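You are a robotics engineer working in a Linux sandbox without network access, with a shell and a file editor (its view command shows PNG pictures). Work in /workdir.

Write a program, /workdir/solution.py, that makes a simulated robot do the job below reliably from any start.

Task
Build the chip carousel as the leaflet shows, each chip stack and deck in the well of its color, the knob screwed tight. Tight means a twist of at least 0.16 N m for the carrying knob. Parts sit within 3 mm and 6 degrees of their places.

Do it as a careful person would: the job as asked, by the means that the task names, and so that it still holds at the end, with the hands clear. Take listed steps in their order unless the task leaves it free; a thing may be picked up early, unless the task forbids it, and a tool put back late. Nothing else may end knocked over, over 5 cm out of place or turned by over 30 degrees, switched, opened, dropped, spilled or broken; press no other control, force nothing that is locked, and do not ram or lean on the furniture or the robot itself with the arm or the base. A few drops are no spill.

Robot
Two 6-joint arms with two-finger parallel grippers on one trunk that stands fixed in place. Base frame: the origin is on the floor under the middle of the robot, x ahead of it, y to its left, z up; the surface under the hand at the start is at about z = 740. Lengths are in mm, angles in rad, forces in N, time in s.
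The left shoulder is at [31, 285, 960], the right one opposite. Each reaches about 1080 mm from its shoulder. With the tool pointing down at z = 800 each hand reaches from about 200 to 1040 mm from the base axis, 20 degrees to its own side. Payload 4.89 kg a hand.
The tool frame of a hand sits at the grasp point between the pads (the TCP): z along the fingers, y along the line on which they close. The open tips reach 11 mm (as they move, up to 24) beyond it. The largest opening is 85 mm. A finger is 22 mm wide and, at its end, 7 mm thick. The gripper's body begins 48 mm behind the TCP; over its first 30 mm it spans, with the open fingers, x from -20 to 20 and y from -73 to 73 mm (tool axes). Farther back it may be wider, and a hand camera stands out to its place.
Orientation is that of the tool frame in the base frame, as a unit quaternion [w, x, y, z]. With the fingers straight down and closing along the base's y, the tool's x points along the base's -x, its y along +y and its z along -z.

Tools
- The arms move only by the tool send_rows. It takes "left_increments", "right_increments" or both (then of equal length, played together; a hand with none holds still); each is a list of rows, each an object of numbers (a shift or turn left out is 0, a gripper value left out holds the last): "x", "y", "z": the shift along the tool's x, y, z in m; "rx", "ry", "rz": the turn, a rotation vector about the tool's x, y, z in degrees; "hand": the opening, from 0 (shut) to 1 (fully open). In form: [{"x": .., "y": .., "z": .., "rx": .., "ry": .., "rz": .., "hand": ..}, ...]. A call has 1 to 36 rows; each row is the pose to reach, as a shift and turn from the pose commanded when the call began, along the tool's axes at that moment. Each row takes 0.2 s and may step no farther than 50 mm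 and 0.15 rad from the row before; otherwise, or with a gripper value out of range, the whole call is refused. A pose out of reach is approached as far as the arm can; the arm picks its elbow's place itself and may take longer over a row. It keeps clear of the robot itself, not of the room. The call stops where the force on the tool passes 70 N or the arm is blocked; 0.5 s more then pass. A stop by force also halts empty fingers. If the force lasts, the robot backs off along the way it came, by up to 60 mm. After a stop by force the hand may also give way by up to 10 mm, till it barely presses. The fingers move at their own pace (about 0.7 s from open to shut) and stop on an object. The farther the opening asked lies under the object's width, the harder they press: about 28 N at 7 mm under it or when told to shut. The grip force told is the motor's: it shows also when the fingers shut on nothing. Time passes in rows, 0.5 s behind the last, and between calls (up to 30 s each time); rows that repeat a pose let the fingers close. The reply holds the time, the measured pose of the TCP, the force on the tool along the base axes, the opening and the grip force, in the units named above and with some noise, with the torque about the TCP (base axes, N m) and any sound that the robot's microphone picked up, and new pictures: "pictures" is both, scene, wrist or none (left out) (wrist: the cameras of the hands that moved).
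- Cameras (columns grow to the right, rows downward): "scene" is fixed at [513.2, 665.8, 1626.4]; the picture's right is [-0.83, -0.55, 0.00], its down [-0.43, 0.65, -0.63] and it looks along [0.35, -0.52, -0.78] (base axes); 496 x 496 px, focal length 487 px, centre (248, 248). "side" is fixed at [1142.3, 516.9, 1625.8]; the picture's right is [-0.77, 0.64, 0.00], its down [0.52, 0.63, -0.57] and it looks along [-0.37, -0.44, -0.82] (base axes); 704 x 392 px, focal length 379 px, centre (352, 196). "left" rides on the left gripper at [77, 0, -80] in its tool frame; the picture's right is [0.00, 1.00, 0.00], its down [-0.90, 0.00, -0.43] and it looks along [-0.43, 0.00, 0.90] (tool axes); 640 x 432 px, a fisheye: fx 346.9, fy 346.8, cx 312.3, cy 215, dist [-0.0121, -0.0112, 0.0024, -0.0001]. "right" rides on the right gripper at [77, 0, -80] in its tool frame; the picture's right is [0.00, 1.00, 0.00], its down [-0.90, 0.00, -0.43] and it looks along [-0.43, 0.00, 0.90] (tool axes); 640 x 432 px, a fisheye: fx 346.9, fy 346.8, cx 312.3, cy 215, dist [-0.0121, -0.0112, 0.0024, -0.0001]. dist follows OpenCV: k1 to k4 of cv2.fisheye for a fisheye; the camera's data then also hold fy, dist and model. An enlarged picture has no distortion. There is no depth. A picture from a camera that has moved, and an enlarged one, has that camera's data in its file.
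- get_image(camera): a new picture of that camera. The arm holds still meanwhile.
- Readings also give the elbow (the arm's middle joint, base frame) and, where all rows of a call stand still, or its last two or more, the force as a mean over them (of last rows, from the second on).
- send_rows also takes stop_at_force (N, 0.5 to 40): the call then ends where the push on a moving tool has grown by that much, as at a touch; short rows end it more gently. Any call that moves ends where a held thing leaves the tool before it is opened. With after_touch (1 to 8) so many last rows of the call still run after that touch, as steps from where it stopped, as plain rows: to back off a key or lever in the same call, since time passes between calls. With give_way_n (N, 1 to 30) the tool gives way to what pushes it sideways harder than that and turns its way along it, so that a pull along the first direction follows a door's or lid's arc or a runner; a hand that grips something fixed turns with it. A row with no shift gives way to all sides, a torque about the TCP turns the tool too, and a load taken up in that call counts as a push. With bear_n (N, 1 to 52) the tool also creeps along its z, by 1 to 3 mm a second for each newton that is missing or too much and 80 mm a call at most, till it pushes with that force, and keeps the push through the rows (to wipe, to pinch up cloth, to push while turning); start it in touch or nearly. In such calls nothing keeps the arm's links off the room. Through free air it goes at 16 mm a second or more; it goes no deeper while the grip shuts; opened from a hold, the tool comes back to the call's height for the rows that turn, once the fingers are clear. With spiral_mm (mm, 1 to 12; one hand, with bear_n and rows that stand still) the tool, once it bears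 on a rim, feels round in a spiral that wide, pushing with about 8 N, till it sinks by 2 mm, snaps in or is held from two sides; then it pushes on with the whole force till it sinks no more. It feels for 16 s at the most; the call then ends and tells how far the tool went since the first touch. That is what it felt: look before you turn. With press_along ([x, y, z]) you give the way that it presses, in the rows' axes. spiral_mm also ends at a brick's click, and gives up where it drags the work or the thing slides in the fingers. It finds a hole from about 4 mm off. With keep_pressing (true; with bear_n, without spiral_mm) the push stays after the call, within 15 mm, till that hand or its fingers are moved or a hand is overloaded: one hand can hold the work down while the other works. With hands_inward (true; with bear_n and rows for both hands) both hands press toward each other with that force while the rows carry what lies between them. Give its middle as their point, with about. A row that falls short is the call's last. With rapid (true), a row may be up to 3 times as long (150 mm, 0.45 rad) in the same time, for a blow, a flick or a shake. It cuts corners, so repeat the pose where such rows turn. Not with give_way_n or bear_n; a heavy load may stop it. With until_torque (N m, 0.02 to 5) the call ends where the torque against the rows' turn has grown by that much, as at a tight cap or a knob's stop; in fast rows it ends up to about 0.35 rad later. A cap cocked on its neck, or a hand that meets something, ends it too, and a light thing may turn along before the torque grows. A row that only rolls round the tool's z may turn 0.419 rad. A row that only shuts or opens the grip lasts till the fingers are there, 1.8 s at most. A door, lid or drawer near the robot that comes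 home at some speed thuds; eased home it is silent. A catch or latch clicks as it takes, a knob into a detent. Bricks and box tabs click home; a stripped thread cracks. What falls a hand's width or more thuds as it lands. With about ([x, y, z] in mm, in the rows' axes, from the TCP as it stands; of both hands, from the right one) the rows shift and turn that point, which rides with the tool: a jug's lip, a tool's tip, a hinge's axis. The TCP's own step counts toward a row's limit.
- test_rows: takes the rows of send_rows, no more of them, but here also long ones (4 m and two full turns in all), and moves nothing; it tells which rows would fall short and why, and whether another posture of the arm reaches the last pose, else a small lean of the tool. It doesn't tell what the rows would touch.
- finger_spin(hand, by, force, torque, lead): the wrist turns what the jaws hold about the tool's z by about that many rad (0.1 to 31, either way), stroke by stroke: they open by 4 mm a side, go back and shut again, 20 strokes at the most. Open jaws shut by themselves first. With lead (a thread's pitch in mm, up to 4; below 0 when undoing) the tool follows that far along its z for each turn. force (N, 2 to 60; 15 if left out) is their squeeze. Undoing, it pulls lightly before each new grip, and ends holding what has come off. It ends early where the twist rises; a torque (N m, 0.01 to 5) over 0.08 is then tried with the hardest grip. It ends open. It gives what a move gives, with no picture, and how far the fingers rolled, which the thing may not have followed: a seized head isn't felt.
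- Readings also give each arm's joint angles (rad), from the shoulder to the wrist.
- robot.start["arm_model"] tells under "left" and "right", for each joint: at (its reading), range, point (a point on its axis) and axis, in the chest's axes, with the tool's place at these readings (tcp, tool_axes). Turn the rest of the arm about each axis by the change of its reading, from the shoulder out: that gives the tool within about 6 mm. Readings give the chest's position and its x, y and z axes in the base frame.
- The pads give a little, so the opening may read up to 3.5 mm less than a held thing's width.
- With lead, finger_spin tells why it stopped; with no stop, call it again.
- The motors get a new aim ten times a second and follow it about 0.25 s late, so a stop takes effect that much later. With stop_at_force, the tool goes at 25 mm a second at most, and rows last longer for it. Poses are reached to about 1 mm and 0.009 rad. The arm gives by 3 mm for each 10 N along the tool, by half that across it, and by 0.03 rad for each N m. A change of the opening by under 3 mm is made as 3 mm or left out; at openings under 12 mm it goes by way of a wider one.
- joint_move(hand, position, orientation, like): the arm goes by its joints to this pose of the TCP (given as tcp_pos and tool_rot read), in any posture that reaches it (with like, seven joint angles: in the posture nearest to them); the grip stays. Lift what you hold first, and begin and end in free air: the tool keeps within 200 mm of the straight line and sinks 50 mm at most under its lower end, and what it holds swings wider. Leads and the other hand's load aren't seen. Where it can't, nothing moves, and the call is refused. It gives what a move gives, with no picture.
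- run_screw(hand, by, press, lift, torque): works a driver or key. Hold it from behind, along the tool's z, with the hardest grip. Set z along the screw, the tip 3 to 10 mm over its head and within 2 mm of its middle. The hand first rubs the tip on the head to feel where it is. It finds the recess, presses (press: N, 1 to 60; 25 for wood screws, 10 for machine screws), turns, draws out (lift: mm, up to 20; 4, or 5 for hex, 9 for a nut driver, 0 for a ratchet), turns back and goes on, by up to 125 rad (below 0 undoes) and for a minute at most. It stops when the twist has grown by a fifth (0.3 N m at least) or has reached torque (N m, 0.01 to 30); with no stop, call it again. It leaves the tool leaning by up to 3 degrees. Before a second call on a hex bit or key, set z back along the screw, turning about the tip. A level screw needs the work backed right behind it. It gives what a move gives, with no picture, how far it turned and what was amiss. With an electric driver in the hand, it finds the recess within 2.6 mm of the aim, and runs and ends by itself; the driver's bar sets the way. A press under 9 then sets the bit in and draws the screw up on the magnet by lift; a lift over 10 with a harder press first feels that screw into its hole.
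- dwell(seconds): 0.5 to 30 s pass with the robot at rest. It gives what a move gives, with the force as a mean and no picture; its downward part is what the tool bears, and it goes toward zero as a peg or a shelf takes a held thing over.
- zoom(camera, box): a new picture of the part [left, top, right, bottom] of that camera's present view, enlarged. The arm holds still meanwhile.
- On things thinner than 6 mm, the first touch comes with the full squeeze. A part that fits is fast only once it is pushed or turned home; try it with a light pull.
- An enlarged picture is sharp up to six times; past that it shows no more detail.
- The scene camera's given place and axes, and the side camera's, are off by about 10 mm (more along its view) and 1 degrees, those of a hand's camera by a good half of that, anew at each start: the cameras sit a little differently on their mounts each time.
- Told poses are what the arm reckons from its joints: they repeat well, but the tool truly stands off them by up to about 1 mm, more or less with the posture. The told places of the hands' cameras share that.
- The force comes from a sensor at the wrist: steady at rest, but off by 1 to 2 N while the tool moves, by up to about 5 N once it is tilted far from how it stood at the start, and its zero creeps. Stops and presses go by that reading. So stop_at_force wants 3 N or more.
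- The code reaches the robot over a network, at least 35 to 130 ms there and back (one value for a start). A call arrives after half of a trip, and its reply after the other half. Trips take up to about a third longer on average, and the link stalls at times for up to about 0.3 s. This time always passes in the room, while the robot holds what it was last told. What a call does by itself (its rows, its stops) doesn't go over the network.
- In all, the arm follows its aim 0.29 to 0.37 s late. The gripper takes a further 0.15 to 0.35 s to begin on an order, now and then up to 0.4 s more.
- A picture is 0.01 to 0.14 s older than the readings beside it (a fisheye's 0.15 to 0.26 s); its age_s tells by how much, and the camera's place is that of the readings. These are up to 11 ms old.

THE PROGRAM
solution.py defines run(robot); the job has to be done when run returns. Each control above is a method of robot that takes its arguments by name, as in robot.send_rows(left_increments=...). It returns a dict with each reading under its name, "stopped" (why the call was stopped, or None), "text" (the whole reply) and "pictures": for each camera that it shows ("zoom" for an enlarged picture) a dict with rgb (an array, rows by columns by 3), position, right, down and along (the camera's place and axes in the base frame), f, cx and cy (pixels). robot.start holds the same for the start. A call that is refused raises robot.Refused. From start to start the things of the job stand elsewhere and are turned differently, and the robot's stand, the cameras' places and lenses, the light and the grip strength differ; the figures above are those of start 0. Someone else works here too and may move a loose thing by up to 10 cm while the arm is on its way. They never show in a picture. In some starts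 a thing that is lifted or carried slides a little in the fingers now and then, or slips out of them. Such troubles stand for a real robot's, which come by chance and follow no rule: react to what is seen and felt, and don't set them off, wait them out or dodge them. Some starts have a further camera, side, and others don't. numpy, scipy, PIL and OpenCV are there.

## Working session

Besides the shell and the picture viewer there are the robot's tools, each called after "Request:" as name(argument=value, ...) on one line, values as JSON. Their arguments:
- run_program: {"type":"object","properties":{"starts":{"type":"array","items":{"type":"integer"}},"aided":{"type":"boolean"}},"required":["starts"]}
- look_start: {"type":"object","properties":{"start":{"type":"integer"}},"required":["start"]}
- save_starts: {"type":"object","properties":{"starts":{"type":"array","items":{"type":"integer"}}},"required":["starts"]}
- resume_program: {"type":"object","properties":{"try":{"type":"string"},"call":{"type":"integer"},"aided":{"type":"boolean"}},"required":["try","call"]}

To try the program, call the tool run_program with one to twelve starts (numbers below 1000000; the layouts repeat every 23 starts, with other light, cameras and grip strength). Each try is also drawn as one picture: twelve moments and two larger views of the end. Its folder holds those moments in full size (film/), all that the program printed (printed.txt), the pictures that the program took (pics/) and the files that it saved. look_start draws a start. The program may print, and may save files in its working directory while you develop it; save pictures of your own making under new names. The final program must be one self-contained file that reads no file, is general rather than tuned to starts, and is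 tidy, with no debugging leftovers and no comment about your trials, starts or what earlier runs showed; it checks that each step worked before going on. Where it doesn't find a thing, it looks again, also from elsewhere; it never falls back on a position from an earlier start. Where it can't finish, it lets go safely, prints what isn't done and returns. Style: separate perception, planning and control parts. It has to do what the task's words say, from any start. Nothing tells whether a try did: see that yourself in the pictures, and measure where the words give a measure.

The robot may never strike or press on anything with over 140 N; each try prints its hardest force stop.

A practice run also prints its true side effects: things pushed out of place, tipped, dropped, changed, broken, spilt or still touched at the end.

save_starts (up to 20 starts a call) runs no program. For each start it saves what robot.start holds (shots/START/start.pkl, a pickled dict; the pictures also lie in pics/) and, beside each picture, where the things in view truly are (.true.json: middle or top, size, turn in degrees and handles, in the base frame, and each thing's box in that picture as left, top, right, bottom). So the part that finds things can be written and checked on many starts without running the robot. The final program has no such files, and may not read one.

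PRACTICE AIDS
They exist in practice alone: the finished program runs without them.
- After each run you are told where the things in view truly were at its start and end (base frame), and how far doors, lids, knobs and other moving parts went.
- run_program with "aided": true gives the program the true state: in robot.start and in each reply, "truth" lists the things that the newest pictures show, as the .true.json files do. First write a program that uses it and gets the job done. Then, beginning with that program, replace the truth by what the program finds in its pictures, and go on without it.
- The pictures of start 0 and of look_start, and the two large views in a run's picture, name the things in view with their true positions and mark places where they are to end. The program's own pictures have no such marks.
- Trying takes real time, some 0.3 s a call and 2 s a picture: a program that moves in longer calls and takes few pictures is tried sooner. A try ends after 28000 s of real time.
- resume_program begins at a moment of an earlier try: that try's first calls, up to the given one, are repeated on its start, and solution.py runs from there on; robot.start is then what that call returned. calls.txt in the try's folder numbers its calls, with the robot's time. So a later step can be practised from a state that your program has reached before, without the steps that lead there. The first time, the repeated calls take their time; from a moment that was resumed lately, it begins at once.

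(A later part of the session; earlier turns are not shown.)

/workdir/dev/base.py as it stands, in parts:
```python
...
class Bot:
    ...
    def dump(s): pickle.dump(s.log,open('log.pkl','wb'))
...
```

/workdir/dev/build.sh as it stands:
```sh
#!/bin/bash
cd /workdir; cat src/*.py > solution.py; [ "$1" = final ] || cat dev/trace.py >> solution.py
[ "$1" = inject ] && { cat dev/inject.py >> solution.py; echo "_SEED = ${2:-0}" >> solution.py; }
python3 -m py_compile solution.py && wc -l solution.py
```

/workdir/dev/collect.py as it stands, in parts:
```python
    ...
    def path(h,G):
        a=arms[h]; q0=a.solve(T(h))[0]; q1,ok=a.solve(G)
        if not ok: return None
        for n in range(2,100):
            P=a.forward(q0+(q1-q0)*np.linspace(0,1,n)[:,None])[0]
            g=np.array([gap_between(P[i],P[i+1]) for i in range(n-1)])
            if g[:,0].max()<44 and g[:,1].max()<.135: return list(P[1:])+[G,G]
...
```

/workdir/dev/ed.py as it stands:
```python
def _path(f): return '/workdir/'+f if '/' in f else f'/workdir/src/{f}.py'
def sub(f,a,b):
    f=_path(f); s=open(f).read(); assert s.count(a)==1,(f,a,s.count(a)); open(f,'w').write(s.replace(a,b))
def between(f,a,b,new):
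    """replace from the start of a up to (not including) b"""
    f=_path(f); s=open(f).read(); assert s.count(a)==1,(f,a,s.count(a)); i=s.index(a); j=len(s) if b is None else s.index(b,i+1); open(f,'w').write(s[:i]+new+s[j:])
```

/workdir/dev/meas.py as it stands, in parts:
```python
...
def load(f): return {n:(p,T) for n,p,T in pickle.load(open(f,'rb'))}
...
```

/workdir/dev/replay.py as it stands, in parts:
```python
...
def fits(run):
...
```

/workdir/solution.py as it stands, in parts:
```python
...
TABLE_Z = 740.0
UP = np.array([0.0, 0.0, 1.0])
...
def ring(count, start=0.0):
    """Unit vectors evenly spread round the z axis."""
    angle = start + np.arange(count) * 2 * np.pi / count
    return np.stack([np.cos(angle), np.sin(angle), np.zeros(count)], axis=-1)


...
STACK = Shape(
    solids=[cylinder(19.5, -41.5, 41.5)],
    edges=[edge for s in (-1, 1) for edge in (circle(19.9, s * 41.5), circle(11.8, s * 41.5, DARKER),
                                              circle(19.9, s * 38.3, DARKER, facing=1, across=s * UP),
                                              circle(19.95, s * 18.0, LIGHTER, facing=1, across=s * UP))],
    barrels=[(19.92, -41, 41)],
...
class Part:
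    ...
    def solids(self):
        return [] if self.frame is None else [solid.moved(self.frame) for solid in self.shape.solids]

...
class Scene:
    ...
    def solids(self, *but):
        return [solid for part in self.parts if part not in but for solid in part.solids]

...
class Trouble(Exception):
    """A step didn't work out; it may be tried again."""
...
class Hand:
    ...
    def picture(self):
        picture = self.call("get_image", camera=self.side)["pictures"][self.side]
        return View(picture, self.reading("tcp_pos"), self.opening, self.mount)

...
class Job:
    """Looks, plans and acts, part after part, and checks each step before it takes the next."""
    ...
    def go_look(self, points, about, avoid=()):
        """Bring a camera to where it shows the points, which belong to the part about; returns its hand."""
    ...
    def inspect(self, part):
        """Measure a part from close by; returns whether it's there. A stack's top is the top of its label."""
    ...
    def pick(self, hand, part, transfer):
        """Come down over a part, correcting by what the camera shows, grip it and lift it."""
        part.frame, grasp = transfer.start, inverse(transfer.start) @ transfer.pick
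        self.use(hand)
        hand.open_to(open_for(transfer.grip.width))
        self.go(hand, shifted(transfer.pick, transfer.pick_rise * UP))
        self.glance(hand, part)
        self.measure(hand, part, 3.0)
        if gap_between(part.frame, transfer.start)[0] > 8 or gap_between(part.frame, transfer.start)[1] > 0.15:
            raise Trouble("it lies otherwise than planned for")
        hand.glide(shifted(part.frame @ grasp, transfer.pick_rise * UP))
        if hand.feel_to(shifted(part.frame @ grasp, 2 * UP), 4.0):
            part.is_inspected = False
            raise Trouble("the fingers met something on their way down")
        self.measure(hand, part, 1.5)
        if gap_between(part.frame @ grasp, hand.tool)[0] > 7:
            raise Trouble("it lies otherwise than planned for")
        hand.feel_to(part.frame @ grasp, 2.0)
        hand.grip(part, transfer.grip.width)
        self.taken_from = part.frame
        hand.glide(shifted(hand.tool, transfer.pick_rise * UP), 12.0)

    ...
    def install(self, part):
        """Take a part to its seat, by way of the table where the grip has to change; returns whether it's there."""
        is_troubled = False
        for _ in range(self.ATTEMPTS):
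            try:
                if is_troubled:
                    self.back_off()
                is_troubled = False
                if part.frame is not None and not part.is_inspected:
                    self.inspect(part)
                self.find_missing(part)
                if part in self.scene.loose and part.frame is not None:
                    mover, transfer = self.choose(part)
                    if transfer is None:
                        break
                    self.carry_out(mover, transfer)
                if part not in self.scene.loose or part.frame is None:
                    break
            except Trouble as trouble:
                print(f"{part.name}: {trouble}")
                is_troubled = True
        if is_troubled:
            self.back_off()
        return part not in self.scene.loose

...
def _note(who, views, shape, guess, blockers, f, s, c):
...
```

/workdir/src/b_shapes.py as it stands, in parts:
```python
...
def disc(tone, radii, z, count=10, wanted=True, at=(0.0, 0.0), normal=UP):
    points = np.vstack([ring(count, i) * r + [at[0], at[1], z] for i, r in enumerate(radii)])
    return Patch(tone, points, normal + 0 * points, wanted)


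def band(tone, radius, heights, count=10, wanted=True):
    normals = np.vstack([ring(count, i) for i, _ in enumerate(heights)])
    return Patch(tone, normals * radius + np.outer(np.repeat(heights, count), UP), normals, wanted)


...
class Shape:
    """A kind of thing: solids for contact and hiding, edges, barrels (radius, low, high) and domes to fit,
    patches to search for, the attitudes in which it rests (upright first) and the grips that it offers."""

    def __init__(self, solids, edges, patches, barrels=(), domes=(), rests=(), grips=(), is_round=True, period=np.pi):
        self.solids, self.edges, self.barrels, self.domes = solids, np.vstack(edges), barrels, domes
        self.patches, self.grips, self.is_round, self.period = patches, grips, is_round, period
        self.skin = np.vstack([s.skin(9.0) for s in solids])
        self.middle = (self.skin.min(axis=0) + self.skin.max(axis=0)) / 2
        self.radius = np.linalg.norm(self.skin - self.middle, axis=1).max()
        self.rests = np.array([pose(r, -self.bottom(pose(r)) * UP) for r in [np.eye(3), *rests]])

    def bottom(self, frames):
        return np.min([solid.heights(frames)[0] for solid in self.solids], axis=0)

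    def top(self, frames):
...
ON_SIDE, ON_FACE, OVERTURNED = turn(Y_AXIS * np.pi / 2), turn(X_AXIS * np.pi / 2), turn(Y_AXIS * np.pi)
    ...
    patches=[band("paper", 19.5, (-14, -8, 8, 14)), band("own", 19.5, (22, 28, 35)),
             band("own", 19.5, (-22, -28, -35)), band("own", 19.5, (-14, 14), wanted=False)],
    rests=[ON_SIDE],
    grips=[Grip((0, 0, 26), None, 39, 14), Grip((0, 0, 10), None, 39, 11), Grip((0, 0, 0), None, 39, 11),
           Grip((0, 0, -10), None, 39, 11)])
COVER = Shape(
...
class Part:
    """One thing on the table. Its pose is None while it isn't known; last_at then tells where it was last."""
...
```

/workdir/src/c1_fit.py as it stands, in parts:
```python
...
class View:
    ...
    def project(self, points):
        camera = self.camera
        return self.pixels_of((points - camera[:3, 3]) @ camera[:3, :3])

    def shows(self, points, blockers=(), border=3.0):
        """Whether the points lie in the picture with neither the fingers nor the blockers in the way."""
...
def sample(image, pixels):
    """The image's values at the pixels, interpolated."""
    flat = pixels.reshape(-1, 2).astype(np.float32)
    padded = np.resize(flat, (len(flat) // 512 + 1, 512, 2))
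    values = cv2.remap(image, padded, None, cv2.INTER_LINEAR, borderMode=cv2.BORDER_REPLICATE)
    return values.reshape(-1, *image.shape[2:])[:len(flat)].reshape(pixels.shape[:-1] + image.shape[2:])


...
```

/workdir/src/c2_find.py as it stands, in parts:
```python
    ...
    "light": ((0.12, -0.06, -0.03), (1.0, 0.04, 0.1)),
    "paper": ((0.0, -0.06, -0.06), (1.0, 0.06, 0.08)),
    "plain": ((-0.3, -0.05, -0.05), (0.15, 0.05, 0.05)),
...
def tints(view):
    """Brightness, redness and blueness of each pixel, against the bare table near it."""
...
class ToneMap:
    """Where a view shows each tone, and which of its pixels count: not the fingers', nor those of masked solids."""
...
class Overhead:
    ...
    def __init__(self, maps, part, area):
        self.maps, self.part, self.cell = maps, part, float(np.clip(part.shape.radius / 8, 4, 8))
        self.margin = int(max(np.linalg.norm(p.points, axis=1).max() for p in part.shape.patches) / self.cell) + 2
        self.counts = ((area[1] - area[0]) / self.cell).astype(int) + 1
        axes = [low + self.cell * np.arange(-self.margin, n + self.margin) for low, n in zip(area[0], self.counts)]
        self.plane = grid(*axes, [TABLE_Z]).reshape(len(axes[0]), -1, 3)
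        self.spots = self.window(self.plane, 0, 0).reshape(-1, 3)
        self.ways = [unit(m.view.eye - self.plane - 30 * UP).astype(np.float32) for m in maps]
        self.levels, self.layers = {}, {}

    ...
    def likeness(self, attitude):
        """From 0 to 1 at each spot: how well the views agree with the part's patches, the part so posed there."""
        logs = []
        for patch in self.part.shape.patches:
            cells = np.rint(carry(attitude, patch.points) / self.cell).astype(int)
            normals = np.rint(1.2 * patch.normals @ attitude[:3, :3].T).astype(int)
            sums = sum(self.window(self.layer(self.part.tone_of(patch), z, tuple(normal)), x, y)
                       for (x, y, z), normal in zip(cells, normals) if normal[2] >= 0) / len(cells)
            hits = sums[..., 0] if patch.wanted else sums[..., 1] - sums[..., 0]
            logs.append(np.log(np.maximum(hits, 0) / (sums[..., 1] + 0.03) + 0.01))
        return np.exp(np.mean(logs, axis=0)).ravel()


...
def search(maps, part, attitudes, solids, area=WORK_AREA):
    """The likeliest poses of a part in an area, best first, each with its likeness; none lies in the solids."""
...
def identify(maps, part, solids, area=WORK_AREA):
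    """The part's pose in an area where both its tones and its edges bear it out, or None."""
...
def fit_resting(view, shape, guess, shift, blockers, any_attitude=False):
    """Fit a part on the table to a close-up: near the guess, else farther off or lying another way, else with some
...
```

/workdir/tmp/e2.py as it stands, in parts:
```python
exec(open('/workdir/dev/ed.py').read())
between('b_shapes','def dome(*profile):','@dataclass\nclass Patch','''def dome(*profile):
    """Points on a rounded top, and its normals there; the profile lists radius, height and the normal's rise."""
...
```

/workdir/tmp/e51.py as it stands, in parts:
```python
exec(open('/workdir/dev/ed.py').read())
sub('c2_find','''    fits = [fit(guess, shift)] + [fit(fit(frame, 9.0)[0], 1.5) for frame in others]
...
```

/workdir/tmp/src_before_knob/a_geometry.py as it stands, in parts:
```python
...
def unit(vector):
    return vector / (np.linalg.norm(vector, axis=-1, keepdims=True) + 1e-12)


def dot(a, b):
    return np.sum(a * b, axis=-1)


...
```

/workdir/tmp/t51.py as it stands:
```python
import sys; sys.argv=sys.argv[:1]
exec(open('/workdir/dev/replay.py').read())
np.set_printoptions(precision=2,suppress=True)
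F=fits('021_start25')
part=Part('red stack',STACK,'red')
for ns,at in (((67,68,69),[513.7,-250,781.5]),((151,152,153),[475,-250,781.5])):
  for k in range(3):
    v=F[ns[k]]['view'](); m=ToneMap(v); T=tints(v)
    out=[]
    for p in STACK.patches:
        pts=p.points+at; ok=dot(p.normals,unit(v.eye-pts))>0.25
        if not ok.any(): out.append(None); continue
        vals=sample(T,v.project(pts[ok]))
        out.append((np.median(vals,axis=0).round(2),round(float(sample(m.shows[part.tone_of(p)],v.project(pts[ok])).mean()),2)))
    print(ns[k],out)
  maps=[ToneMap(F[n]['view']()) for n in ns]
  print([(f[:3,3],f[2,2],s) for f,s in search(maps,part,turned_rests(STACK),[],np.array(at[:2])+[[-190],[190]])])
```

```bash
cd /workdir; ls runs/020_start120/pics | head -8; ls runs/020_start120/pics | wc -l; cat dev/calreplay.py | head -40; head -c 700 runs/020_start120/calls.txt; python3 - <<'EOF'
import glob
f=sorted(glob.glob('/workdir/runs/020_start120/pics/*.json'))
print(len(f)); print(f[30], open(f[30]).read()[:900])
EOF
```

```text
000_left.json
000_left.png
000_right.json
000_right.png
000_scene.json
000_scene.png
000_side.json
000_side.png
384
import sys,re,json; A=sys.argv[1:]; sys.argv=sys.argv[:1]
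exec(open('/workdir/dev/replay.py').read())
def cal(run):
    """per hand: list of views (sharing a Mount), target shape, guess"""
    d=f'/workdir/runs/{run}'; L=open(d+'/trace.txt').read().split('\n')
    zs=sorted(glob.glob(d+'/pics/*_zoom.json'),key=lambda f:int(os.path.basename(f).split('_')[0])); k=0; out={}; cur=None
    for l in L:
        if l.startswith('CALIBRATE'): side=l.split()[1]; cur=[]; m=Mount()
        elif l.startswith('   -> (') and cur is not None: out[side]=cur; cur=None
        elif cur is not None and 'send_r' in l:
            n=int(l.split()[0]); 
            if 'zoom' not in open(d+'/calls.txt').read().split('\n')[n]: continue
            tcp=np.array(re.search(r'at\[(.*?)\]',l)[1].split(),float); p=json.load(open(zs[k])); p['rgb']=cv2.imread(zs[k][:-4]+'png')[:,:,::-1].copy(); k+=1
            cur.append(View(p,tcp,85,m))
        if l.startswith('INSTALL'): break
    F=fits(run); T={}
    for f in list(F.values())[::-1]:
        for t in f['truth']:
            if t['centre'][2]<800 or t['name']=='carousel foot': T.setdefault((t['name'],tuple(t['centre'])),t)
    res={}
    for side,V in out.items():
        # the part at which the views look
        rays=[(v.eye,v.camera[:3,:3]@unit(np.r_[(v.size/2-v.centre)/v.focus,1])) for v in V]
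        M=sum(np.eye(3)-np.outer(r,r) for e,r in rays); P=np.linalg.solve(M,sum((np.eye(3)-np.outer(r,r))@e for e,r in rays))
        t=min((t for t in T.values() if t['name']=='chip drum' or t['name']=='chip stack' and t['tilt']>80),key=lambda t:np.linalg.norm(t['centre']-P))
        early=[x for f in list(F.values())[:1] for x in f['bl']]
        bl=[s for s in early if np.linalg.norm((s.frame[:3,3]-t['centre'])[:2])>(105 if t['name']=='chip drum' else 20)]
        res[side]=dict(views=V,shape=SH[t['name']],guess=tframe(t),bl=bl,t=t)
    return res,F
1 3.1 s send_rows
2 5.6 s send_rows
3 5.7 s get_image
4 8.4 s send_rows
5 8.5 s get_image
6 11.2 s send_rows
7 11.3 s get_image
8 13.8 s send_rows
9 13.9 s get_image
10 25.1 s send_rows
11 25.2 s zoom
12 28.6 s send_rows
13 28.6 s zoom
14 32.2 s send_rows
15 32.2 s zoom
16 35.4 s send_rows
17 35.5 s zoom
18 38.8 s send_rows
19 38.9 s zoom
20 42.0 s send_rows
21 42.1 s zoom
22 44.6 s send_rows
23 44.7 s zoom
24 49.4 s send_rows
25 49.5 s zoom
26 53.0 s send_rows
27 53.1 s zoom
28 56.0 s send_rows
29 56.1 s zoom
30 62.4 s send_rows
31 66.1 s send_rows
32 66.2 s get_image
33 68.7 s send_rows
34 68.8 s get_image
35 71.7 s send_rows
36 71.8 s get_image
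37 74.3 s send_rows
38 74.4 s get_image
39 8192
/workdir/runs/020_start120/pics/071_zoom.json {"position": [770.8, -22.9, 1037.0], "right": [-0.9964, -0.0843, -0.002], "down": [-0.0526, 0.6034, 0.7958], "along": [-0.0659, 0.793, -0.6057], "f": 1467.7, "cx": -233.6, "cy": 528.0, "age_s": 0.243}
```

```bash
cd /workdir; cat > tmp/e52.py <<'EOF'
exec(open('/workdir/dev/ed.py').read())
sub('f_job','''            part.is_inspected = False
            raise Trouble("the fingers met something on their way down")''','''            part.is_inspected = self.scene.carousel.is_inspected = False
            raise Trouble("the fingers met something on their way down")''')
sub('f_job','''                if part.frame is not None and not part.is_inspected:
                    self.inspect(part)
''','''                for thing in (self.scene.carousel, part):
                    if thing.frame is not None and not thing.is_inspected:
                        self.inspect(thing)
''')
EOF
python3 tmp/e52.py; dev/build.sh; cat > dev/collect_up.py <<'EOF'


# ---- dev: log looks at each stack that was stood up
_set_down = Job.set_down
def _set_down2(self, hand, end):
    part = hand.part; _set_down(self, hand, end)
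    if part.shape is not STACK: return
    tried = []; off = np.random.default_rng(_S['n']).uniform(-60, 60, 3) * [1, 1, 0]
    for _ in range(2):
        with contextlib.suppress(Trouble):
            h = self.go_look((part.middle + off) * [1, 1, 0] + ring(12) * 90 + (TABLE_Z + 20) * UP, part, tried)
            tried.append(h.tool)
            _note('data:' + part.colour, [h.picture()], STACK, part.frame, self.scene.solids(part), part.frame, 0, 0)
Job.set_down = _set_down2
EOF
cat dev/collect_up.py >> solution.py
```

```text
2058 solution.py
```

Request:
run_program(starts=[132,133,134,135,136,137,138,139,140,141,142], aided=true)

```text
start 132: the program ran to its end; ended at 1471 s after 653 calls; force stops 0; side effects: none; picture: runs/022_start132/film.png
truly, at the start (base frame, mm): carousel foot middle [805.0, 250.0, 818.0], turned -90.0 degrees; ball race middle [707.0, 440.0, 745.0], turned 61.0 degrees; chip stack middle [875.0, 101.0, 760.0], turned -46.0 degrees; chip stack middle [985.0, 55.0, 760.0], turned -42.0 degrees; chip stack middle [734.0, 91.0, 760.0], turned 28.0 degrees; chip stack middle [790.0, 1.0, 760.0], turned -130.0 degrees; chip stack middle [697.0, -72.0, 760.0], turned -73.0 degrees; chip stack middle [611.0, 196.0, 760.0], turned 4.0 degrees; card deck middle [1062.0, -70.0, 785.0], turned 178.0 degrees; card deck middle [608.0, 37.0, 785.0], turned 107.0 degrees; chip drum middle [837.0, 617.0, 790.0], turned 176.0 degrees; deck cover middle [971.0, 380.0, 748.0], turned -86.0 degrees; carrying knob middle [876.0, -168.0, 753.0], turned -174.0 degrees
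truly, at the end (base frame, mm): carousel foot middle [805.0, 250.0, 818.0], turned -90.0 degrees; ball race middle [806.0, 250.0, 763.0], turned 46.0 degrees; chip stack middle [753.0, 301.0, 815.0], turned -35.0 degrees; chip stack middle [735.0, 230.0, 815.0], turned -104.0 degrees; chip stack middle [787.0, 179.0, 815.0], turned 90.0 degrees; chip stack middle [858.0, 199.0, 815.0], turned 179.0 degrees; chip stack middle [877.0, 270.0, 815.0], turned -135.0 degrees; chip stack middle [824.0, 322.0, 815.0], turned -134.0 degrees; card deck middle [827.0, 271.0, 819.0], turned -44.0 degrees; card deck middle [786.0, 230.0, 819.0], turned 136.0 degrees; chip drum middle [806.0, 250.0, 818.0], turned 136.0 degrees; deck cover middle [805.0, 250.0, 876.0], turned -89.0 degrees; carrying knob middle [805.0, 250.0, 898.0], turned -164.0 degrees
red deck: it slipped out of the fingers
The carousel is built and its knob is tight.
calls 653 cpu 105

start 133: the program ran to its end; ended at 1270 s after 571 calls; force stops 0; side effects: none; picture: runs/022_start133/film.png
truly, at the start (base frame, mm): carousel foot middle [749.0, 203.0, 818.0], turned -89.0 degrees; ball race middle [589.0, 276.0, 745.0], turned 153.0 degrees; chip stack middle [747.0, 50.0, 760.0], turned -33.0 degrees; chip stack middle [956.0, -12.0, 760.0], turned 41.0 degrees; chip stack middle [931.0, -137.0, 760.0], turned 12.0 degrees; chip stack middle [970.0, 119.0, 760.0], turned -34.0 degrees; chip stack middle [698.0, -187.0, 760.0], turned 18.0 degrees; chip stack middle [882.0, 188.0, 760.0], turned 138.0 degrees; card deck middle [548.0, -43.0, 785.0], turned -26.0 degrees; card deck middle [867.0, 8.0, 785.0], turned -103.0 degrees; chip drum middle [694.0, 462.0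, 790.0], turned 95.0 degrees; deck cover middle [926.0, 347.0, 748.0], turned -78.0 degrees; carrying knob middle [893.0, 93.0, 753.0], turned -176.0 degrees
truly, at the end (base frame, mm): carousel foot middle [749.0, 203.0, 818.0], turned -89.0 degrees; ball race middle [750.0, 203.0, 763.0], turned 153.0 degrees; chip stack middle [768.0, 276.0, 815.0], turned -117.0 degrees; chip stack middle [697.0, 256.0, 815.0], turned -59.0 degrees; chip stack middle [678.0, 183.0, 815.0], turned -161.0 degrees; chip stack middle [730.0, 132.0, 815.0], turned -95.0 degrees; chip stack middle [803.0, 153.0, 815.0], turned -147.0 degrees; chip stack middle [820.0, 224.0, 815.0], turned 10.0 degrees; card deck middle [778.0, 197.0, 819.0], turned 75.0 degrees; card deck middle [721.0, 211.0, 819.0], turned -105.0 degrees; chip drum middle [749.0, 204.0, 818.0], turned 76.0 degrees; deck cover middle [749.0, 203.0, 876.0], turned -109.0 degrees; carrying knob middle [749.0, 203.0, 898.0], turned -172.0 degrees
cover: it slipped out of the fingers
The carousel is built and its knob is tight.
calls 571 cpu 98

start 134: the program ran to its end; ended at 1172 s after 551 calls; force stops 0; side effects: none; picture: runs/022_start134/film.png
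truly, at the start (base frame, mm): carousel foot middle [737.0, 259.0, 818.0], turned -93.0 degrees; ball race middle [587.0, 249.0, 745.0], turned -151.0 degrees; chip stack middle [723.0, 13.0, 760.0], turned 6.0 degrees; chip stack middle [662.0, -135.0, 760.0], turned 124.0 degrees; chip stack middle [906.0, 285.0, 760.0], turned 83.0 degrees; chip stack middle [564.0, 41.0, 760.0], turned 62.0 degrees; chip stack middle [814.0, -14.0, 760.0], turned -136.0 degrees; chip stack middle [937.0, -36.0, 760.0], turned -119.0 degrees; card deck middle [885.0, -131.0, 785.0], turned -134.0 degrees; card deck middle [930.0, 205.0, 785.0], turned 81.0 degrees; chip drum middle [699.0, 510.0, 790.0], turned -82.0 degrees; deck cover middle [919.0, 410.0, 748.0], turned -79.0 degrees; carrying knob middle [872.0, 88.0, 753.0], turned -65.0 degrees
truly, at the end (base frame, mm): carousel foot middle [737.0, 259.0, 818.0], turned -93.0 degrees; ball race middle [737.0, 259.0, 763.0], turned -150.0 degrees; chip stack middle [728.0, 186.0, 815.0], turned -113.0 degrees; chip stack middle [796.0, 214.0, 815.0], turned 172.0 degrees; chip stack middle [807.0, 287.0, 815.0], turned 1.0 degrees; chip stack middle [748.0, 333.0, 815.0], turned 66.0 degrees; chip stack middle [680.0, 305.0, 815.0], turned -143.0 degrees; chip stack middle [670.0, 232.0, 815.0], turned -53.0 degrees; card deck middle [710.0, 263.0, 819.0], turned -98.0 degrees; card deck middle [767.0, 256.0, 819.0], turned 82.0 degrees; chip drum middle [738.0, 259.0, 818.0], turned -98.0 degrees; deck cover middle [737.0, 259.0, 876.0], turned -98.0 degrees; carrying knob middle [737.0, 259.0, 898.0], turned -49.0 degrees
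The carousel is built and its knob is tight.
calls 551 cpu 101

start 135: the program ran to its end; ended at 1347 s after 613 calls; force stops 0; side effects: none; picture: runs/022_start135/film.png
truly, at the start (base frame, mm): carousel foot middle [805.0, 200.0, 818.0], turned -90.0 degrees; ball race middle [641.0, 299.0, 745.0], turned -81.0 degrees; chip stack middle [615.0, 188.0, 760.0], turned -133.0 degrees; chip stack middle [958.0, 59.0, 760.0], turned -133.0 degrees; chip stack middle [712.0, -3.0, 760.0], turned 43.0 degrees; chip stack middle [848.0, -5.0, 760.0], turned 126.0 degrees; chip stack middle [732.0, -190.0, 760.0], turned 119.0 degrees; chip stack middle [911.0, 342.0, 760.0], turned -31.0 degrees; card deck middle [898.0, -120.0, 785.0], turned 32.0 degrees; card deck middle [857.0, 70.0, 785.0], turned 16.0 degrees; chip drum middle [711.0, 512.0, 790.0], turned 138.0 degrees; deck cover middle [966.0, 481.0, 748.0], turned 171.0 degrees; carrying knob middle [949.0, 170.0, 753.0], turned -55.0 degrees
truly, at the end (base frame, mm): carousel foot middle [805.0, 200.0, 818.0], turned -90.0 degrees; chip stack middle [763.0, 261.0, 815.0], turned -41.0 degrees; chip stack middle [732.0, 195.0, 815.0], turned -18.0 degrees; chip stack middle [772.0, 133.0, 815.0], turned 34.0 degrees; chip stack middle [847.0, 139.0, 815.0], turned -56.0 degrees; chip stack middle [879.0, 206.0, 815.0], turned -161.0 degrees; chip stack middle [837.0, 267.0, 815.0], turned -145.0 degrees; card deck middle [829.0, 217.0, 819.0], turned 124.0 degrees; card deck middle [781.0, 184.0, 819.0], turned 125.0 degrees; chip drum middle [805.0, 200.0, 818.0], turned 124.0 degrees; deck cover middle [805.0, 199.0, 876.0], turned 145.0 degrees; carrying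 knob middle [805.0, 200.0, 898.0], turned -4.0 degrees
ball race: it slipped out of the fingers
The carousel is built and its knob is tight.
calls 613 cpu 102

start 136: the program ran to its end; ended at 1217 s after 553 calls; force stops 0; side effects: none; picture: runs/022_start136/film.png
truly, at the start (base frame, mm): carousel foot middle [755.0, 100.0, 818.0], turned -90.0 degrees; ball race middle [596.0, 267.0, 745.0], turned 71.0 degrees; chip stack middle [767.0, -179.0, 760.0], turned -54.0 degrees; chip stack middle [592.0, 122.0, 760.0], turned -117.0 degrees; chip stack middle [938.0, -93.0, 760.0], turned -152.0 degrees; chip stack middle [642.0, -241.0, 760.0], turned -143.0 degrees; chip stack middle [559.0, 33.0, 760.0], turned 86.0 degrees; chip stack middle [772.0, -73.0, 760.0], turned -64.0 degrees; card deck middle [867.0, -141.0, 785.0], turned -147.0 degrees; card deck middle [597.0, -38.0, 785.0], turned 154.0 degrees; chip drum middle [672.0, 458.0, 790.0], turned -57.0 degrees; deck cover middle [896.0, 260.0, 748.0], turned -85.0 degrees; carrying knob middle [899.0, 46.0, 753.0], turned -30.0 degrees
truly, at the end (base frame, mm): carousel foot middle [755.0, 100.0, 818.0], turned -90.0 degrees; ball race middle [755.0, 101.0, 763.0], turned 70.0 degrees; chip stack middle [755.0, 26.0, 815.0], turned 149.0 degrees; chip stack middle [820.0, 62.0, 815.0], turned 165.0 degrees; chip stack middle [820.0, 136.0, 815.0], turned -143.0 degrees; chip stack middle [756.0, 173.0, 815.0], turned -30.0 degrees; chip stack middle [692.0, 137.0, 815.0], turned 166.0 degrees; chip stack middle [692.0, 63.0, 815.0], turned -166.0 degrees; card deck middle [727.0, 100.0, 819.0], turned -91.0 degrees; card deck middle [784.0, 100.0, 819.0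], turned -90.0 degrees; chip drum middle [756.0, 100.0, 818.0], turned -90.0 degrees; deck cover middle [755.0, 100.0, 876.0], turned -104.0 degrees; carrying knob middle [755.0, 100.0, 898.0], turned -145.0 degrees
The carousel is built and its knob is tight.
calls 553 cpu 97

start 137: the program ran to its end; ended at 1427 s after 616 calls; force stops 0; side effects: none; picture: runs/022_start137/film.png
truly, at the start (base frame, mm): carousel foot middle [630.0, 77.0, 818.0], turned -89.0 degrees; ball race middle [666.0, 275.0, 745.0], turned -108.0 degrees; chip stack middle [786.0, -132.0, 760.0], turned 36.0 degrees; chip stack middle [771.0, -258.0, 760.0], turned -1.0 degrees; chip stack middle [673.0, -85.0, 760.0], turned 40.0 degrees; chip stack middle [485.0, -228.0, 760.0], turned -70.0 degrees; chip stack middle [909.0, -207.0, 760.0], turned -102.0 degrees; chip stack middle [878.0, -5.0, 760.0], turned 20.0 degrees; card deck middle [683.0, -183.0, 785.0], turned 127.0 degrees; card deck middle [473.0, -67.0, 785.0], turned 45.0 degrees; chip drum middle [693.0, 460.0, 790.0], turned 98.0 degrees; deck cover middle [841.0, 206.0, 748.0], turned 26.0 degrees; carrying knob middle [702.0, 202.0, 753.0], turned -79.0 degrees
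truly, at the end (base frame, mm): carousel foot middle [630.0, 77.0, 818.0], turned -89.0 degrees; ball race middle [631.0, 77.0, 763.0], turned -123.0 degrees; chip stack middle [666.0, 141.0, 815.0], turned -90.0 degrees; chip stack middle [593.0, 140.0, 815.0], turned -164.0 degrees; chip stack middle [556.0, 76.0, 815.0], turned -150.0 degrees; chip stack middle [593.0, 14.0, 815.0], turned -132.0 degrees; chip stack middle [668.0, 13.0, 815.0], turned -9.0 degrees; chip stack middle [704.0, 77.0, 815.0], turned -150.0 degrees; card deck middle [656.0, 62.0, 819.0], turned 60.0 degrees; card deck middle [606.0, 91.0, 819.0], turned 60.0 degrees; chip drum middle [630.0, 77.0, 818.0], turned 60.0 degrees; deck cover middle [630.0, 77.0, 876.0], turned 14.0 degrees; carrying knob middle [630.0, 77.0, 898.0], turned -101.0 degrees
The carousel is built and its knob is tight.
calls 616 cpu 102

start 138: the program ran to its end; ended at 1260 s after 597 calls; force stops 0; side effects: none; picture: runs/022_start138/film.png
truly, at the start (base frame, mm): carousel foot middle [805.0, 100.0, 818.0], turned -90.0 degrees; ball race middle [591.0, 155.0, 745.0], turned 1.0 degrees; chip stack middle [602.0, -98.0, 760.0], turned 26.0 degrees; chip stack middle [633.0, 2.0, 760.0], turned 173.0 degrees; chip stack middle [726.0, -221.0, 760.0], turned -70.0 degrees; chip stack middle [668.0, 127.0, 760.0], turned -154.0 degrees; chip stack middle [749.0, -97.0, 760.0], turned 146.0 degrees; chip stack middle [930.0, -158.0, 760.0], turned -159.0 degrees; card deck middle [912.0, -56.0, 785.0], turned 61.0 degrees; card deck middle [932.0, -282.0, 785.0], turned -145.0 degrees; chip drum middle [709.0, 412.0, 790.0], turned 149.0 degrees; deck cover middle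 [936.0, 280.0, 748.0], turned -77.0 degrees; carrying knob middle [954.0, 123.0, 753.0], turned -128.0 degrees
truly, at the end (base frame, mm): carousel foot middle [805.0, 100.0, 818.0], turned -90.0 degrees; ball race middle [805.0, 101.0, 763.0], turned -11.0 degrees; chip stack middle [768.0, 164.0, 815.0], turned 135.0 degrees; chip stack middle [732.0, 101.0, 815.0], turned -15.0 degrees; chip stack middle [769.0, 37.0, 815.0], turned -105.0 degrees; chip stack middle [843.0, 37.0, 815.0], turned -9.0 degrees; chip stack middle [880.0, 101.0, 815.0], turned 166.0 degrees; chip stack middle [841.0, 166.0, 815.0], turned -65.0 degrees; card deck middle [830.0, 116.0, 819.0], turned 120.0 degrees; card deck middle [780.0, 87.0, 819.0], turned -60.0 degrees; chip drum middle [805.0, 101.0, 818.0], turned 120.0 degrees; deck cover middle [805.0, 100.0, 876.0], turned -93.0 degrees; carrying knob middle [805.0, 100.0, 898.0], turned -52.0 degrees
The carousel is built and its knob is tight.
calls 597 cpu 101

start 139: the program ran to its end; ended at 1286 s after 581 calls; force stops 0; side effects: none; picture: runs/022_start139/film.png
truly, at the start (base frame, mm): carousel foot middle [705.0, 50.0, 818.0], turned -90.0 degrees; ball race middle [587.0, 228.0, 745.0], turned 169.0 degrees; chip stack middle [512.0, 30.0, 760.0], turned -14.0 degrees; chip stack middle [866.0, 51.0, 760.0], turned 169.0 degrees; chip stack middle [840.0, -277.0, 760.0], turned 117.0 degrees; chip stack middle [870.0, -117.0, 760.0], turned 44.0 degrees; chip stack middle [650.0, -184.0, 760.0], turned -9.0 degrees; chip stack middle [531.0, -215.0, 760.0], turned -127.0 degrees; card deck middle [580.0, -108.0, 785.0], turned -3.0 degrees; card deck middle [681.0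, -273.0, 785.0], turned 52.0 degrees; chip drum middle [665.0, 436.0, 790.0], turned 35.0 degrees; deck cover middle [838.0, 218.0, 748.0], turned -94.0 degrees; carrying knob middle [671.0, 193.0, 753.0], turned 170.0 degrees
truly, at the end (base frame, mm): carousel foot middle [704.0, 52.0, 818.0], turned -90.0 degrees; ball race middle [703.0, 52.0, 763.0], turned 154.0 degrees; chip stack middle [778.0, 50.0, 815.0], turned 164.0 degrees; chip stack middle [742.0, 115.0, 815.0], turned -150.0 degrees; chip stack middle [667.0, 115.0, 815.0], turned -152.0 degrees; chip stack middle [630.0, 52.0, 815.0], turned -151.0 degrees; chip stack middle [666.0, -12.0, 815.0], turned 78.0 degrees; chip stack middle [740.0, -13.0, 815.0], turned -166.0 degrees; card deck middle [704.0, 21.0, 819.0], turned 0.0 degrees; card deck middle [704.0, 79.0, 819.0], turned 0.0 degrees; chip drum middle [704.0, 51.0, 818.0], turned 0.0 degrees; deck cover middle [704.0, 51.0, 876.0], turned -108.0 degrees; carrying knob middle [704.0, 52.0, 898.0], turned 119.0 degrees
The carousel is built and its knob is tight.
calls 581 cpu 95

start 140: the program ran to its end; ended at 1332 s after 587 calls; force stops 0; side effects: none; picture: runs/022_start140/film.png
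truly, at the start (base frame, mm): carousel foot middle [505.0, -47.0, 818.0], turned -39.0 degrees; ball race middle [477.0, 166.0, 745.0], turned -151.0 degrees; chip stack middle [689.0, -71.0, 760.0], turned 29.0 degrees; chip stack middle [424.0, -256.0, 760.0], turned -50.0 degrees; chip stack middle [771.0, -9.0, 760.0], turned -173.0 degrees; chip stack middle [573.0, -354.0, 760.0], turned -48.0 degrees; chip stack middle [702.0, -217.0, 760.0], turned 22.0 degrees; chip stack middle [797.0, -110.0, 760.0], turned 70.0 degrees; card deck middle [519.0, -231.0, 785.0], turned -88.0 degrees; card deck middle [883.0, -265.0, 785.0], turned 120.0 degrees; chip drum middle [537.0, 450.0, 790.0], turned -32.0 degrees; deck cover middle [771.0, 176.0, 748.0], turned -82.0 degrees; carrying knob middle [555.0, 259.0, 753.0], turned -124.0 degrees
truly, at the end (base frame, mm): carousel foot middle [505.0, -47.0, 818.0], turned -39.0 degrees; ball race middle [506.0, -47.0, 763.0], turned -106.0 degrees; chip stack middle [524.0, -119.0, 815.0], turned -33.0 degrees; chip stack middle [577.0, -67.0, 815.0], turned -164.0 degrees; chip stack middle [558.0, 5.0, 815.0], turned -120.0 degrees; chip stack middle [487.0, 23.0, 815.0], turned -15.0 degrees; chip stack middle [435.0, -28.0, 815.0], turned 0.0 degrees; chip stack middle [454.0, -99.0, 815.0], turned 30.0 degrees; card deck middle [477.0, -55.0, 819.0], turned -75.0 degrees; card deck middle [534.0, -40.0, 819.0], turned 105.0 degrees; chip drum middle [505.0, -48.0, 818.0], turned -75.0 degrees; deck cover middle [506.0, -47.0, 876.0], turned -125.0 degrees; carrying knob middle [505.0, -47.0, 898.0], turned -154.0 degrees
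cover: it slipped out of the fingers
The carousel is built and its knob is tight.
calls 587 cpu 103

start 141: the program ran to its end; ended at 1295 s after 594 calls; force stops 0; side effects: none; picture: runs/022_start141/film.png
truly, at the start (base frame, mm): carousel foot middle [738.0, 206.0, 818.0], turned -89.0 degrees; ball race middle [727.0, 364.0, 745.0], turned -94.0 degrees; chip stack middle [556.0, 3.0, 760.0], turned 44.0 degrees; chip stack middle [914.0, 10.0, 760.0], turned 82.0 degrees; chip stack middle [822.0, -174.0, 760.0], turned -150.0 degrees; chip stack middle [652.0, -172.0, 760.0], turned -50.0 degrees; chip stack middle [915.0, 181.0, 760.0], turned -53.0 degrees; chip stack middle [918.0, -82.0, 760.0], turned -101.0 degrees; card deck middle [782.0, 46.0, 785.0], turned -83.0 degrees; card deck middle [564.0, 249.0, 785.0], turned 170.0 degrees; chip drum middle [720.0, 567.0, 790.0], turned -77.0 degrees; deck cover middle [923.0, 364.0, 748.0], turned -170.0 degrees; carrying knob middle [895.0, 83.0, 753.0], turned 108.0 degrees
truly, at the end (base frame, mm): carousel foot middle [738.0, 206.0, 818.0], turned -89.0 degrees; ball race middle [738.0, 206.0, 763.0], turned -93.0 degrees; chip stack middle [702.0, 142.0, 815.0], turned 30.0 degrees; chip stack middle [776.0, 143.0, 815.0], turned 156.0 degrees; chip stack middle [813.0, 207.0, 815.0], turned -150.0 degrees; chip stack middle [775.0, 271.0, 815.0], turned -135.0 degrees; chip stack middle [701.0, 270.0, 815.0], turned 175.0 degrees; chip stack middle [665.0, 205.0, 815.0], turned 30.0 degrees; card deck middle [714.0, 220.0, 819.0], turned -119.0 degrees; card deck middle [764.0, 192.0, 819.0], turned 61.0 degrees; chip drum middle [738.0, 206.0, 818.0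], turned -119.0 degrees; deck cover middle [738.0, 206.0, 876.0], turned 162.0 degrees; carrying knob middle [738.0, 206.0, 898.0], turned 133.0 degrees
cover: it slipped out of the fingers
The carousel is built and its knob is tight.
calls 594 cpu 108

start 142: the program ran to its end; ended at 1227 s after 578 calls; force stops 0; side effects: none; picture: runs/022_start142/film.png
truly, at the start (base frame, mm): carousel foot middle [755.0, 200.0, 818.0], turned -90.0 degrees; ball race middle [910.0, 170.0, 745.0], turned -90.0 degrees; chip stack middle [595.0, -115.0, 760.0], turned -104.0 degrees; chip stack middle [582.0, 218.0, 760.0], turned -43.0 degrees; chip stack middle [921.0, 73.0, 760.0], turned 29.0 degrees; chip stack middle [803.0, 45.0, 760.0], turned 77.0 degrees; chip stack middle [532.0, 31.0, 760.0], turned -135.0 degrees; chip stack middle [729.0, -73.0, 760.0], turned 133.0 degrees; card deck middle [692.0, 74.0, 785.0], turned 23.0 degrees; card deck middle [883.0, -39.0, 785.0], turned -97.0 degrees; chip drum middle [695.0, 425.0, 790.0], turned 79.0 degrees; deck cover middle [888.0, 358.0, 748.0], turned -93.0 degrees; carrying knob middle [693.0, -167.0, 753.0], turned 122.0 degrees
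truly, at the end (base frame, mm): carousel foot middle [755.0, 200.0, 818.0], turned -90.0 degrees; ball race middle [755.0, 200.0, 763.0], turned -30.0 degrees; chip stack middle [794.0, 264.0, 815.0], turned -136.0 degrees; chip stack middle [719.0, 264.0, 815.0], turned -30.0 degrees; chip stack middle [682.0, 201.0, 815.0], turned 5.0 degrees; chip stack middle [718.0, 136.0, 815.0], turned 39.0 degrees; chip stack middle [792.0, 135.0, 815.0], turned 150.0 degrees; chip stack middle [830.0, 200.0, 815.0], turned 179.0 degrees; card deck middle [781.0, 185.0, 819.0], turned 59.0 degrees; card deck middle [731.0, 214.0, 819.0], turned -120.0 degrees; chip drum middle [756.0, 200.0, 818.0], turned 60.0 degrees; deck cover middle [755.0, 200.0, 876.0], turned -90.0 degrees; carrying knob middle [755.0, 200.0, 898.0], turned 149.0 degrees
The carousel is built and its knob is tight.
calls 578 cpu 108
```

```bash
cd /workdir; grep -n -m14 "RACE\|!!" runs/022_start135/trace.txt | cut -c1-170; cat > tmp/t53.py <<'EOF'
import sys; sys.argv=sys.argv[:1]
exec(open('/workdir/dev/replay.py').read())
import collections
R=collections.defaultdict(list); D=[]
for run in sorted(glob.glob('/workdir/runs/022_*')):
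    for d in fits(os.path.basename(run)).values():
        if not d['who'].startswith('data'): continue
        col=d['who'][5:]; v=d['view'](); T=tints(v)
        f,s,c=fit_resting(v,STACK,d['frame'],2.0,d['bl']); at=f[:3,3]
        D.append((os.path.basename(run),d['n'],col,at,s))
        for nm,p in dict(rim=disc('x',(16,),41.5),mid=disc('x',(4,),41.5),paper=band('x',19.5,(-14,-8,8,14)),up=band('x',19.5,(22,28,35)),low=band('x',19.5,(-22,-28,-35))).items():
            pts=p.points+at; ok=(dot(p.normals,unit(v.eye-pts))>0.25)&v.shows(pts,d['bl'])
            if ok.any(): R[nm,col if nm in('up','low','rim') else ''].append(np.median(sample(T,v.project(pts[ok])),axis=0))
pickle.dump(D,open('/workdir/tmp/upright.pkl','wb'))
for k,v in sorted(R.items()):
    v=np.array(v); print(*k,len(v),*[np.percentile(v[:,i],[0,10,50,90,100]) for i in range(3)])
print(np.percentile([d[4] for d in D],[0,10,50]))
EOF
python3 tmp/t53.py
```

```text
43:  FIT#2 rest:inspect RACE s0.91 c119 at[640.3 298.3 744.9] d[0.1 1.4 0.2] r[0. 0. 0.] ERR[-0.7 -0.7 -0.1] tilt0/0.0
49:  FIT#3 rest:measure RACE s0.78 c119 at[641.  298.7 744.9] d[0.7 0.4 0. ] r[0. 0. 0.] ERR[-0.  -0.3 -0.1] tilt0/0.0
52:  FIT#4 rest:measure RACE s0.83 c119 at[641.  298.9 745.1] d[0.  0.2 0.2] r[0. 0. 0.] ERR[-0.  -0.1  0.1] tilt0/0.0
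60:!! set_in it slipped out of the fingers
66:  FIT#5 find RACE s0.00 c0 at[647.3 301.5 745. ] d[0. 0. 0.] r[0. 0. 0.] ERR[-0.7 -0.5  0. ] tilt0/0.0
69:  FIT#6 rest:inspect RACE s0.85 c121 at[647.5 301.8 745.1] d[0.2 0.3 0.1] r[0. 0. 0.] ERR[-0.5 -0.2  0.1] tilt0/0.0
75:  FIT#7 rest:measure RACE s0.75 c119 at[647.5 302.5 745.1] d[-0.   0.8 -0. ] r[0. 0. 0.] ERR[-0.5  0.5  0.1] tilt0/0.0
78:  FIT#8 rest:measure RACE s0.76 c119 at[647.8 302.5 744.9] d[ 0.4 -0.1 -0.1] r[0. 0. 0.] ERR[-0.2  0.5 -0.1] tilt0/0.0
86:  FIT#10 held:measure_hold RACE s0.84 c111 at[803.2 199.8 926.6] d[-0.   0.5 -0.1] r[ 0.   0.1 -0. ] ERR[ 0.2  0.8 -0.4] tilt0/0.3
90:  FIT#12 held:measure_hold RACE s0.85 c111 at[805.5 199.8 913.1] d[ 0.1  0.  -0. ] r[ 0. -0. -0.] ERR[-0.5  0.8  0.1] tilt0/0.3
97:  FIT#13 seat:is_seated RACE s0.96 c58 at[804.9 199.7 762.8] d[-0.5 -0.4 -0.1] r[ 0.2 -2.2  0. ] ERR[-1.1 -0.3 -0.2] tilt0/2.2
low black 21 [-0.75 -0.75 -0.62 -0.4  -0.28] [-0.01  0.    0.01  0.02  0.03] [-0.03 -0.01 -0.    0.02  0.05]
low blue 22 [-0.46 -0.44 -0.32 -0.18 -0.01] [-0.1  -0.06 -0.04 -0.01  0.  ] [0.   0.07 0.16 0.2  0.23]
low green 21 [-0.59 -0.56 -0.44 -0.29  0.07] [-0.15 -0.11 -0.08 -0.03  0.01] [-0.13 -0.11 -0.05 -0.    0.06]
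low red 21 [-0.46 -0.45 -0.37 -0.24  0.08] [0.01 0.07 0.21 0.29 0.32] [-0.02 -0.01  0.01  0.04  0.08]
low white 22 [-0.42 -0.37 -0.3  -0.11  0.21] [-0.04 -0.02 -0.01 -0.    0.  ] [-0.    0.01  0.04  0.06  0.1 ]
low yellow 20 [-0.45 -0.36 -0.26 -0.19 -0.07] [0.01 0.02 0.04 0.05 0.05] [-0.35 -0.28 -0.22 -0.13 -0.01]
mid  152 [-0.16  0.05  0.24  0.3   0.34] [-0.04 -0.01 -0.    0.01  0.42] [-0.02  0.01  0.04  0.06  0.13]
paper  132 [-0.6  -0.11  0.    0.08  0.18] [-0.26 -0.    0.01  0.02  0.43] [-0.07 -0.05 -0.02  0.01  0.21]
rim black 26 [-0.02  0.03  0.36  0.42  0.46] [-0.06 -0.06 -0.05 -0.    0.01] [-0.    0.01  0.11  0.12  0.12]
rim blue 26 [-0.03  0.05  0.37  0.43  0.46] [-0.06 -0.06 -0.05 -0.    0.  ] [-0.    0.    0.11  0.12  0.13]
rim green 26 [-0.03  0.07  0.35  0.41  0.43] [-0.07 -0.06 -0.05 -0.02  0.  ] [-0.02  0.    0.1   0.12  0.12]
rim red 26 [0.   0.06 0.35 0.42 0.47] [-0.07 -0.06 -0.04  0.01  0.11] [-0.    0.02  0.11  0.12  0.13]
rim white 24 [0.03 0.2  0.37 0.42 0.43] [-0.06 -0.06 -0.05 -0.    0.11] [-0.01  0.04  0.11  0.11  0.12]
rim yellow 24 [-0.    0.19  0.35  0.4   0.44] [-0.06 -0.06 -0.05 -0.    0.06] [0.   0.08 0.1  0.12 0.13]
up black 22 [-0.73 -0.69 -0.53  0.23  0.35] [-0.01 -0.    0.01  0.02  0.03] [-0.02 -0.01  0.01  0.02  0.04]
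up blue 24 [-0.3  -0.27 -0.18  0.12  0.3 ] [-0.1  -0.08 -0.06 -0.01  0.  ] [0.   0.03 0.2  0.24 0.26]
up green 21 [-0.49 -0.47 -0.37  0.17  0.4 ] [-0.21 -0.17 -0.12 -0.01  0.  ] [-0.14 -0.13 -0.06  0.01  0.05]
up red 23 [-0.35 -0.32 -0.22  0.1   0.16] [0.   0.01 0.29 0.37 0.49] [-0.01 -0.    0.02  0.05  0.06]
up white 22 [-0.3  -0.29 -0.14  0.03  0.17] [-0.03 -0.02 -0.01  0.    0.01] [0.01 0.02 0.04 0.07 0.09]
up yellow 20 [-0.27 -0.25 -0.12 -0.03  0.28] [-0.    0.03  0.05  0.06  0.07] [-0.4  -0.37 -0.3  -0.14  0.02]
[0.48 0.58 0.7 ]
```

```bash
cd /workdir; cat > tmp/e53.py <<'EOF'
exec(open('/workdir/dev/ed.py').read())
sub('b_shapes','''    patches to search for, the attitudes in which it rests (upright first) and the grips that it offers."""

    def __init__(self, solids, edges, patches, barrels=(), domes=(), rests=(), grips=(), is_round=True, period=np.pi):
        self.solids, self.edges, self.barrels, self.domes = solids, np.vstack(edges), barrels, domes
        self.patches, self.grips, self.is_round, self.period = patches, grips, is_round, period
''','''    patches to search for (maybe others when upright), the attitudes in which it rests (upright first) and the grips
    that it offers."""

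    def __init__(self, solids, edges, patches, upright_patches=None, barrels=(), domes=(), rests=(), grips=(),
                 is_round=True, period=np.pi):
        self.solids, self.edges, self.barrels, self.domes = solids, np.vstack(edges), barrels, domes
        self.patches, self.upright_patches = patches, upright_patches or patches
        self.grips, self.is_round, self.period = grips, is_round, period
''')
sub('b_shapes','''band("own", 19.5, (-14, 14), wanted=False)],
    rests=[ON_SIDE],''','''band("own", 19.5, (-14, 14), wanted=False)],
    upright_patches=[disc("rim", (15.5,), 41.5, 12), disc("rim", (27,), 41.5, 12, wanted=False),
                     band("own", 19.5, (22, 28, 35)), band("own", 19.5, (-14, 14), wanted=False)],
    rests=[ON_SIDE],''')
sub('c2_find','''    "paper": (''','''    "rim": ((0.12, -0.1, 0.04), (1.0, 0.03, 0.2)),
    "paper": (''')
sub('c2_find','''        self.margin = int(max(np.linalg.norm(p.points, axis=1).max() for p in part.shape.patches) / self.cell) + 2
''','''        patches = part.shape.patches + part.shape.upright_patches
        self.margin = int(max(np.linalg.norm(patch.points, axis=1).max() for patch in patches) / self.cell) + 2
''')
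sub('c2_find','''        logs = []
        for patch in self.part.shape.patches:''','''        shape, logs = self.part.shape, []
        for patch in shape.upright_patches if attitude[2, 2] > 0.99 else shape.patches:''')
EOF
cp -r src tmp/src_before53; python3 tmp/e53.py; cat > tmp/t54.py <<'EOF'
import sys; sys.argv=sys.argv[:1]
exec(open('/workdir/dev/replay.py').read())
import collections
D=pickle.load(open('/workdir/tmp/upright.pkl','rb')); R=collections.defaultdict(list); last=None
G=collections.defaultdict(list)
for run,n,col,at,s in D: G[run,col].append((n,at,s))
for (run,col),L in G.items():
    if run!=last: F=fits(run); last=run
    ds=[F[n] for n,_,_ in L[-2:]]; at=max(L[-2:],key=lambda x:x[2])[1]; maps=[]; res=[]
    for d in ds:
        maps.append(ToneMap(d['view']())); part=Part('s',STACK,col); area=at[:2]+[[-190],[190]]
        f=identify(maps,part,d['bl'],area); sc=[x for fr,x in search(maps,part,STACK.rests[:1],d['bl'],area) if np.linalg.norm(fr[:3,3]-at)<12]
        res.append((-1 if f is None else int(np.linalg.norm(f[:3,3]-at)<6 and f[2,2]>.9),sc[0] if sc else 0))
    R[col].append(res)
    if res[-1][0]!=1 or res[0][0]==0: print(run,col,[d['n'] for d in ds],res,[round(x[2],2) for x in L[-2:]])
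for c,v in R.items():
    v=np.array([x for x in v if len(x)==2]); print(c,len(v),'found',(v[:,:,0]==1).sum(0),'wrong',(v[:,:,0]==0).sum(0),'score',np.percentile(v[:,0,1],[10,50]),np.percentile(v[:,1,1],[10,50]))
EOF
python3 tmp/t54.py; python3 tmp/t51.py | grep "^\[" | cut -c1-200
```

```text
022_start135 blue [110, 111] [(-1, 0), (-1, np.float32(0.360488))] [np.float64(0.85), np.float64(0.88)]
022_start139 yellow [84, 85] [(-1, 0), (-1, np.float32(0.41106048))] [np.float64(0.69), np.float64(0.8)]
022_start142 red [62, 63] [(-1, 0), (-1, np.float32(0.52447534))] [np.float64(0.72), np.float64(0.85)]
white 11 found [ 8 11] wrong [0 0] score [0.   0.74] [0.63 0.75]
blue 11 found [ 7 10] wrong [0 0] score [0.   0.67] [0.61 0.74]
black 11 found [ 7 11] wrong [0 0] score [0.   0.76] [0.77 0.79]
green 11 found [ 7 11] wrong [0 0] score [0.   0.58] [0.67 0.75]
red 11 found [ 8 10] wrong [0 0] score [0.   0.76] [0.6  0.76]
yellow 11 found [ 8 10] wrong [0 0] score [0.   0.69] [0.69 0.73]
[(array([ 513.33, -250.37,  781.5 ]), np.float64(1.0), np.float32(0.73499817)), (array([ 530.57, -273.36,  781.5 ]), np.float64(1.0), np.float32(0.44914755)), (array([ 501.84, -273.36,  781.5 ]), np.f
[(array([ 474.63, -250.37,  781.5 ]), np.float64(1.0), np.float32(0.7425289)), (array([411.42, -66.49, 781.5 ]), np.float64(1.0), np.float32(0.50360376)), (array([ 491.87, -273.36,  781.5 ]), np.float
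```

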